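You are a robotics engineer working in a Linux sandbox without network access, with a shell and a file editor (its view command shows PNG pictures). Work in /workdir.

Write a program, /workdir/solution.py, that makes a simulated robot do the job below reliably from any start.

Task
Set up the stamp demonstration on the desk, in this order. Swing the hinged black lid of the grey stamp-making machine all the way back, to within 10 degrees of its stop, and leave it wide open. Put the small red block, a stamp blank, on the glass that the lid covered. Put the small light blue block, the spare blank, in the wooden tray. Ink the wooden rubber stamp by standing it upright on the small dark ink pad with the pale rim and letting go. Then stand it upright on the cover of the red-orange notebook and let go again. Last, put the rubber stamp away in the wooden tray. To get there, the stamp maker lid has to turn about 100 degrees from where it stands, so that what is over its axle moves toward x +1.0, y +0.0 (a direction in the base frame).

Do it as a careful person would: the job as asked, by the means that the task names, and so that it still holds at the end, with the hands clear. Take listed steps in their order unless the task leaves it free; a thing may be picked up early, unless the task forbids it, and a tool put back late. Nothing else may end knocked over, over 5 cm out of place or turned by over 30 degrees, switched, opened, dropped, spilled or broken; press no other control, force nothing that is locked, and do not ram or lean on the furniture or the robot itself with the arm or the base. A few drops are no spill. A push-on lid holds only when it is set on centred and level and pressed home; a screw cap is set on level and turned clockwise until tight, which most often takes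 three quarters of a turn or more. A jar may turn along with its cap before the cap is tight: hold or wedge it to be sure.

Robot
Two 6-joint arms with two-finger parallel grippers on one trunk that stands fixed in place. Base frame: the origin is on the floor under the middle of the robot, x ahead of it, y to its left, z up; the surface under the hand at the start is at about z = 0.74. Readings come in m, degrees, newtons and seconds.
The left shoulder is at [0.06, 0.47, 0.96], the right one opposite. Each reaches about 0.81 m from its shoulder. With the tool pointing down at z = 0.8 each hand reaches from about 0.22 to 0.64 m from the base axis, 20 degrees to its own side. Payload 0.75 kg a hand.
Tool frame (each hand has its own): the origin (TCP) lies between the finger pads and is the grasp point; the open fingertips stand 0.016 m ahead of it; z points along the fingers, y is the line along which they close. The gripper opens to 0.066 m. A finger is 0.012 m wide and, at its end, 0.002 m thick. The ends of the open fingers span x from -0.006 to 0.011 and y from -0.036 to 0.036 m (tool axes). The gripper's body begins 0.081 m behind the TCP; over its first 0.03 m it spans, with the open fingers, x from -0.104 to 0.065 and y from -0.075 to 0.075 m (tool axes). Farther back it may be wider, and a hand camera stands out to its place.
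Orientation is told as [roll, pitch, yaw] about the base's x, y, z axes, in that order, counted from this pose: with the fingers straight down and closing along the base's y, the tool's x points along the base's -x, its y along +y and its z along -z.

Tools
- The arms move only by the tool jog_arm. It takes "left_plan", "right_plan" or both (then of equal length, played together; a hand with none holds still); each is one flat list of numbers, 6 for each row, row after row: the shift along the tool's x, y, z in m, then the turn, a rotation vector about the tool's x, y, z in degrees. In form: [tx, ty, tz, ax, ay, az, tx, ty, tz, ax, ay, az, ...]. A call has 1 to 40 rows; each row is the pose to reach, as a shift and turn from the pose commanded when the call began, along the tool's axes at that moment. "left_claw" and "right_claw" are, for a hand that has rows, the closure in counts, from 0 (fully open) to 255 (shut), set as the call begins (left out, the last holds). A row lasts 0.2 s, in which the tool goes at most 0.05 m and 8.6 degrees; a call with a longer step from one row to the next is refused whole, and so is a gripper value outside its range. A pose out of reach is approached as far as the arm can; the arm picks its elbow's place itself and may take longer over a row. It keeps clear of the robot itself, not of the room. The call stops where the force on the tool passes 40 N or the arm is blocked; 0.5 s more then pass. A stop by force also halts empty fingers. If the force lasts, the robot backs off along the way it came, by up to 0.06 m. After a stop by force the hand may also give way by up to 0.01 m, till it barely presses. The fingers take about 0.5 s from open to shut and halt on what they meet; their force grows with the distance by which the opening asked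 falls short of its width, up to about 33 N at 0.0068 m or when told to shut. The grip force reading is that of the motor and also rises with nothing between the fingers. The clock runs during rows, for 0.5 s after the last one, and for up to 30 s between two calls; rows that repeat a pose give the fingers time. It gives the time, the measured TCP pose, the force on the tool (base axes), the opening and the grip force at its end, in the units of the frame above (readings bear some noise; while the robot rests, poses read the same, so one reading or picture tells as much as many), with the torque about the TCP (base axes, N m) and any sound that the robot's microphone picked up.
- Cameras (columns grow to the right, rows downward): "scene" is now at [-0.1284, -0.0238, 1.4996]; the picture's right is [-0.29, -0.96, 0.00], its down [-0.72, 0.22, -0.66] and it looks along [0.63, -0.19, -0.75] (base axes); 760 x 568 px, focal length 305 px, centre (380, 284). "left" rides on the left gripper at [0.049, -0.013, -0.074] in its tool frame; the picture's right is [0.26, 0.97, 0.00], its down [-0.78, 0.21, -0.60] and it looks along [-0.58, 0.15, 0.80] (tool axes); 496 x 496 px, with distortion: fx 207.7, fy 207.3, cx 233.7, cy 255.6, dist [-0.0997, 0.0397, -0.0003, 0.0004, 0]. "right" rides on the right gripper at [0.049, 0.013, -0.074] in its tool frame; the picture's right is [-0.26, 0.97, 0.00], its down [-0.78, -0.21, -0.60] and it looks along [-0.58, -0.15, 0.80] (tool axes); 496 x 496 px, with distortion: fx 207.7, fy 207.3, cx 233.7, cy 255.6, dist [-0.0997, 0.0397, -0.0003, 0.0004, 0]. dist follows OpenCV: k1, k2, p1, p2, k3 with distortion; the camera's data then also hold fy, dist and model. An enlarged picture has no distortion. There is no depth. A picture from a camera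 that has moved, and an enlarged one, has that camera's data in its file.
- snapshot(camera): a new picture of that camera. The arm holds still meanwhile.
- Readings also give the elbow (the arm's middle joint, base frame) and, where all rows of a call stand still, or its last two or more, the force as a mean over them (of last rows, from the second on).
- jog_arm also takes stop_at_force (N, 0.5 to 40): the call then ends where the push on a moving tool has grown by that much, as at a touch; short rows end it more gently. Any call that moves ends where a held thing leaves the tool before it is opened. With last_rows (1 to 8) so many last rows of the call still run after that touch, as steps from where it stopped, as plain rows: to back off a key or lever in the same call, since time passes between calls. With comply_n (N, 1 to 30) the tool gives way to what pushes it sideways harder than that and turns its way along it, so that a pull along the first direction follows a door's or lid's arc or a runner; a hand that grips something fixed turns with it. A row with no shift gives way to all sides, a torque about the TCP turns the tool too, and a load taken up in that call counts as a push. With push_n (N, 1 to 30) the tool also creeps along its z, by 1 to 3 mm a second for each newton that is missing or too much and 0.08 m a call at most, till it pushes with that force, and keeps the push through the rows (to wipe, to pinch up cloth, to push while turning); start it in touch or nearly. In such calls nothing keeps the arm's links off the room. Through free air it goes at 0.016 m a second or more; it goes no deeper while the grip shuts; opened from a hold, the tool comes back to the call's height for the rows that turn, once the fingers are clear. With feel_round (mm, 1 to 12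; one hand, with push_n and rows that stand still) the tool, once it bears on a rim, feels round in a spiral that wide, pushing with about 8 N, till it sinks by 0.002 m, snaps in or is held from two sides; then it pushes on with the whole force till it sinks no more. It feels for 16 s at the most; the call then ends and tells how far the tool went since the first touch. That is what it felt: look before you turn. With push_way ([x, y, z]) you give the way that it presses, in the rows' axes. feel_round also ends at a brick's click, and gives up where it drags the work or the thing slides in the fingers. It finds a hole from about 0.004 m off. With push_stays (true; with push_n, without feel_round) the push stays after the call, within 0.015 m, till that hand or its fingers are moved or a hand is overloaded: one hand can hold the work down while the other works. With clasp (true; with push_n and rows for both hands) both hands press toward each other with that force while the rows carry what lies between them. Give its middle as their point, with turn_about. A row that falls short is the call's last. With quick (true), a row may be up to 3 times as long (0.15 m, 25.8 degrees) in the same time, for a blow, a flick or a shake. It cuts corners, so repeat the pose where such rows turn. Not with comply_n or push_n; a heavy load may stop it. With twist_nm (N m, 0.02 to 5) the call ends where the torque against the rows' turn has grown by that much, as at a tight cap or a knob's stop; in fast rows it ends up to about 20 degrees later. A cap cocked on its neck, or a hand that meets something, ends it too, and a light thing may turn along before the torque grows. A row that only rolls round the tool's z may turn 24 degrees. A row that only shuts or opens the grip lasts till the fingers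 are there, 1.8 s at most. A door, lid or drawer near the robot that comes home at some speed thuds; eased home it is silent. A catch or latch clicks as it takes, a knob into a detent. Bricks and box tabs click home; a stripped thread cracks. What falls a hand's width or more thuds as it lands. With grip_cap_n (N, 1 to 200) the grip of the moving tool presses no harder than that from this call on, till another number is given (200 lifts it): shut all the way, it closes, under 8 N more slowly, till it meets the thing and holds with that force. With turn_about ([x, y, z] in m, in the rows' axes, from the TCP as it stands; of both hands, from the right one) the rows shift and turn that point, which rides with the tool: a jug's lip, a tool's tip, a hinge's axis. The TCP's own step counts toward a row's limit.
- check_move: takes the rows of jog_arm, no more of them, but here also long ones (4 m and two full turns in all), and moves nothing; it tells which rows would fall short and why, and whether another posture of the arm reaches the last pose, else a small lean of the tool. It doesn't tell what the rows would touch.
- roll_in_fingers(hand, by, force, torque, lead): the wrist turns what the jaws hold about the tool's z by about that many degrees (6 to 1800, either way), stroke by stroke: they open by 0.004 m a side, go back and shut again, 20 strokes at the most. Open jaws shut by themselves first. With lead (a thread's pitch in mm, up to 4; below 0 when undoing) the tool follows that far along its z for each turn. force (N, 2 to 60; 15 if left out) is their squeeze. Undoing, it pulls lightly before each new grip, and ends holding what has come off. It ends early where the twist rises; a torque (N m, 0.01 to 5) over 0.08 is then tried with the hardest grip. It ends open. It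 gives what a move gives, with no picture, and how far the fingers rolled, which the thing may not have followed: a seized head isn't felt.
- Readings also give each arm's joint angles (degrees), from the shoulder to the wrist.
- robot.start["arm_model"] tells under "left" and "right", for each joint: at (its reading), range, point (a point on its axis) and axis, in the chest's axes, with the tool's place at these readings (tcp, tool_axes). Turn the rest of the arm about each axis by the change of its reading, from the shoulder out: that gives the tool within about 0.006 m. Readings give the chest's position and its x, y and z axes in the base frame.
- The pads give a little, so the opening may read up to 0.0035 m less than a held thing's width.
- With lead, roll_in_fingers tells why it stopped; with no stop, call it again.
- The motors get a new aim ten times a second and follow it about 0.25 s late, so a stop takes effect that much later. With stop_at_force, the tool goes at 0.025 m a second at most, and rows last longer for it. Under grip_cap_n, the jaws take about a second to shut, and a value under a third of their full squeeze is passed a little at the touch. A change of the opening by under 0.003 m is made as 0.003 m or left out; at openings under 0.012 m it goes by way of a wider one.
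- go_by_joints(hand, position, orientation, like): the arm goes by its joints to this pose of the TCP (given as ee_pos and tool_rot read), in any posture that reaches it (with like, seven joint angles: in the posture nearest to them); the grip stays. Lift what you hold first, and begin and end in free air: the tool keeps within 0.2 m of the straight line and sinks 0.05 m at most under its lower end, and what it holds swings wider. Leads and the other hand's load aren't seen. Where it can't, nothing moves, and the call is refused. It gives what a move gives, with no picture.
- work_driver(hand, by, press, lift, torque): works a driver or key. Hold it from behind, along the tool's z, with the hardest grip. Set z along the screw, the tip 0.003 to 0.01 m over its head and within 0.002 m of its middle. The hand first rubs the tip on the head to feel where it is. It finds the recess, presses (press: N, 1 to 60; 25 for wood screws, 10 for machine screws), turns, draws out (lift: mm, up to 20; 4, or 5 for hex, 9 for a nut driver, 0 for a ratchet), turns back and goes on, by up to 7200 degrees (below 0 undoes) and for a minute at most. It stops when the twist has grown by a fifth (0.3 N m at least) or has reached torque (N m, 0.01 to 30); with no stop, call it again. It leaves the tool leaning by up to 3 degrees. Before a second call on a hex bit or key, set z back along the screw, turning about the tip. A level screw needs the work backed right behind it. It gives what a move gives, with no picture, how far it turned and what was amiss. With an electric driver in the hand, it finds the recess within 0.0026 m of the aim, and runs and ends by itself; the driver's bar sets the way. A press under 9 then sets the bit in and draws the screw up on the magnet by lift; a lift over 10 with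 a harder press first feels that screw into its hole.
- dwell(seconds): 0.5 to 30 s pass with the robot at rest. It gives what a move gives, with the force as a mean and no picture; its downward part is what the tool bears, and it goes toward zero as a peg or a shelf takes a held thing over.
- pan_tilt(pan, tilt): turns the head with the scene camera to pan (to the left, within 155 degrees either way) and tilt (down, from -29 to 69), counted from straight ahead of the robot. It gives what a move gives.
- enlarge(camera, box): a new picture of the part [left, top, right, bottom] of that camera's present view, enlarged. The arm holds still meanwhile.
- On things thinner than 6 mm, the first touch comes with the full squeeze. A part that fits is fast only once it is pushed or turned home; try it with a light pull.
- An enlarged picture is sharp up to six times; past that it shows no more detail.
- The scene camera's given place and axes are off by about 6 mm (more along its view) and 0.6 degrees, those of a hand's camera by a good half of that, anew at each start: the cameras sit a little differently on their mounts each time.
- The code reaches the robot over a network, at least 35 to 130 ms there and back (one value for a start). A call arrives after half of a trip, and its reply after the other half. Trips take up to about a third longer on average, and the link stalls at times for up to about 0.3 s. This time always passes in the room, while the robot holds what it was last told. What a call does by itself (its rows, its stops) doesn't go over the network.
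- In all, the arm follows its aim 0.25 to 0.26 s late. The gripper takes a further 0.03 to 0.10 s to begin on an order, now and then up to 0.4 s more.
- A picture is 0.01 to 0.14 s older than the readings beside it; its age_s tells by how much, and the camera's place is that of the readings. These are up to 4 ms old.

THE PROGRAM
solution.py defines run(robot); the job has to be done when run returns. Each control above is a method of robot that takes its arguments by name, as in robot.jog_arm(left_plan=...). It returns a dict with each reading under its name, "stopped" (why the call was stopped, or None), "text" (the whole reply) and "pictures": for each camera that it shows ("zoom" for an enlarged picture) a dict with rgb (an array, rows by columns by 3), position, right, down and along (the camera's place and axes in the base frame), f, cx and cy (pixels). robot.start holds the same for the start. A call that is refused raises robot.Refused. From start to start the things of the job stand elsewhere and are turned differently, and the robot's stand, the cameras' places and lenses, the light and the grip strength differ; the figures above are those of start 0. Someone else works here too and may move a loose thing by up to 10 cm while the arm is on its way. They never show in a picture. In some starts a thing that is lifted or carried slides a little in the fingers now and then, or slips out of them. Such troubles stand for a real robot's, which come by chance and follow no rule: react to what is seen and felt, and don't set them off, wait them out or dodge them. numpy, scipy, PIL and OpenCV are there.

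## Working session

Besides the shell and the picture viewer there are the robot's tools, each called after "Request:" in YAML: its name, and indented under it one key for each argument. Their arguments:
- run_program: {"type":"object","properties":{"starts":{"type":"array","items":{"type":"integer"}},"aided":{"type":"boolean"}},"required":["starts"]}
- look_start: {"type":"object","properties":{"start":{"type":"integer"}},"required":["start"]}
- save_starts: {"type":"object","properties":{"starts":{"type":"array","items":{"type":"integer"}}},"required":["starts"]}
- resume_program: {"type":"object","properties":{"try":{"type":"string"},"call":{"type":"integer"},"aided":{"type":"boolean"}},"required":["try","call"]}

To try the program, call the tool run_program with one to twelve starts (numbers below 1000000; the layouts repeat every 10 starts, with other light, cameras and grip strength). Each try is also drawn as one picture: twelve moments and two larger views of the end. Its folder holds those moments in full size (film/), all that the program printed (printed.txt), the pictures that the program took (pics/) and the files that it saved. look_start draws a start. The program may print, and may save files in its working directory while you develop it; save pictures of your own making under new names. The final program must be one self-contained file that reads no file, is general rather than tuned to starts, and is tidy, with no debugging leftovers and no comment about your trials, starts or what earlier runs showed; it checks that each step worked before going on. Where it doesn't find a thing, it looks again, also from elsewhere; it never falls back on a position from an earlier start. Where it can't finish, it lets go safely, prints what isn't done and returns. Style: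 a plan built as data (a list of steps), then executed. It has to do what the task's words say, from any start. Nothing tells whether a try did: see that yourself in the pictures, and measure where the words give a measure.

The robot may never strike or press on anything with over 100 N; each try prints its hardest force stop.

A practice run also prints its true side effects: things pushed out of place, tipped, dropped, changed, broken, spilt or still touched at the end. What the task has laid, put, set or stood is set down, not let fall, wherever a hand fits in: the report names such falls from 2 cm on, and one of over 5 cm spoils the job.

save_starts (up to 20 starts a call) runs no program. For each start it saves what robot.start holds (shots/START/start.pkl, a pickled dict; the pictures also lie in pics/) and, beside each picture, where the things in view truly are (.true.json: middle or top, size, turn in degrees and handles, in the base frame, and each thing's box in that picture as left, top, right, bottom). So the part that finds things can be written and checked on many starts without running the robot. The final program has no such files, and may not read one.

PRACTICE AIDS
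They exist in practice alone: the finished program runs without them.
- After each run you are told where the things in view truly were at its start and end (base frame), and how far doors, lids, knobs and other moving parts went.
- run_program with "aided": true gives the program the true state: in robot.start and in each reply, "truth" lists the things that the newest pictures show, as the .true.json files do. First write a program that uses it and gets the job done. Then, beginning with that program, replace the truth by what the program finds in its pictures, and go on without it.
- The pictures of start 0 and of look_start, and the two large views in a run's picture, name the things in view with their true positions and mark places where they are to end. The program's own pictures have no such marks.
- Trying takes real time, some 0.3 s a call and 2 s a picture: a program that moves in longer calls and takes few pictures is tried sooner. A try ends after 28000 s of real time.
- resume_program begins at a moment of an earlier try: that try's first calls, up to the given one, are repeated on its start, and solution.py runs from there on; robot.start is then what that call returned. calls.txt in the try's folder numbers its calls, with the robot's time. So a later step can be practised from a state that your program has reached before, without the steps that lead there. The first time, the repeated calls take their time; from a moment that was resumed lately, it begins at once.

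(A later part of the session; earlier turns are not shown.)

View /workdir/tmp/p1.png

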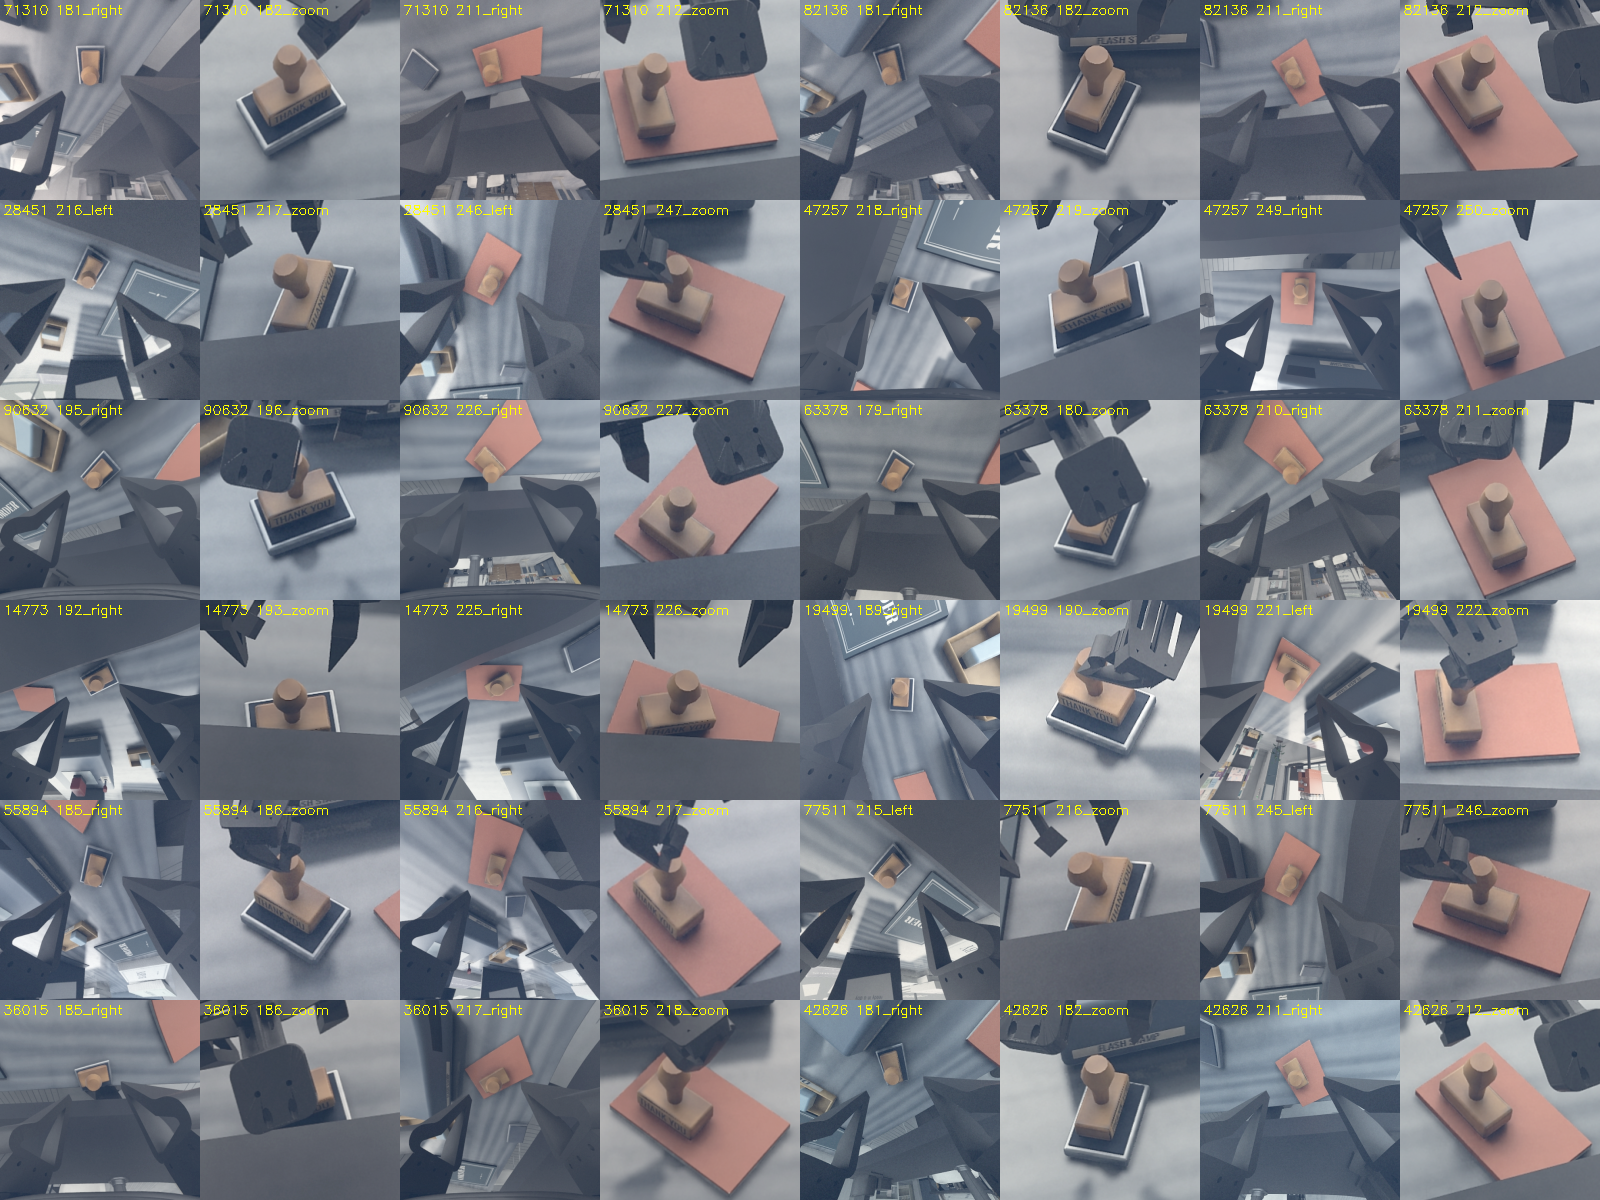

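View /workdir/tmp/p2.png

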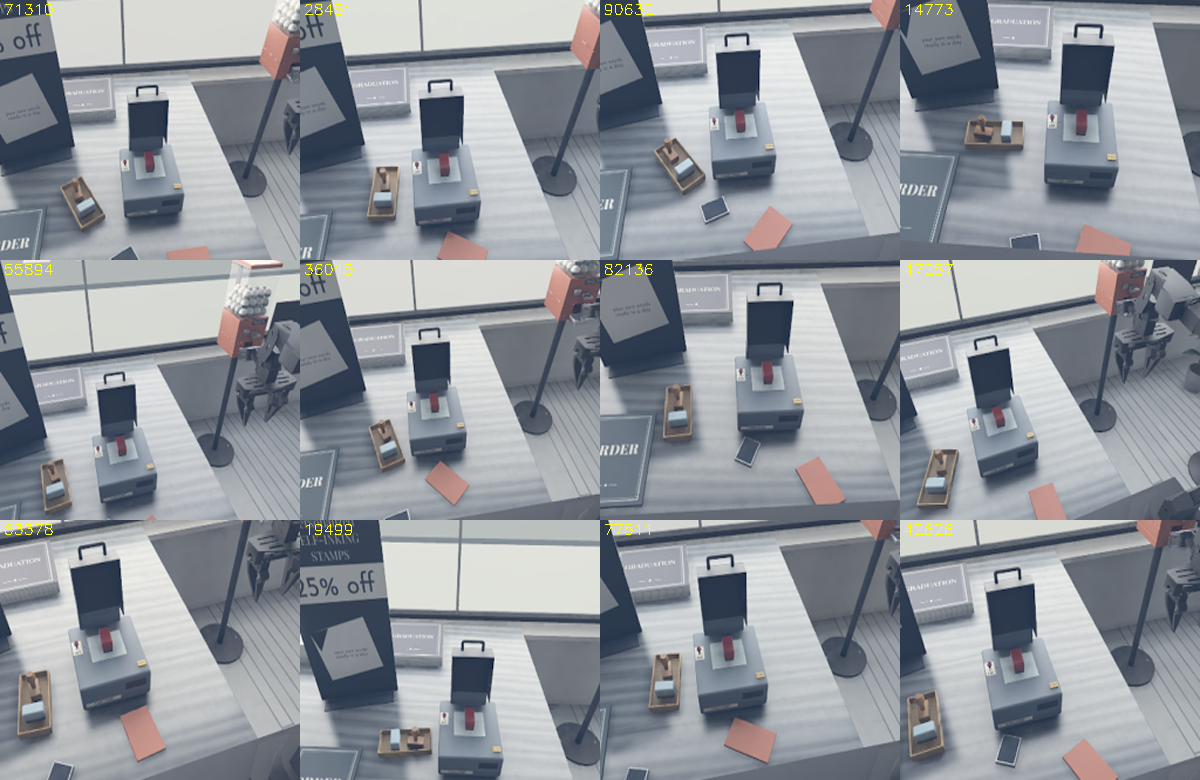

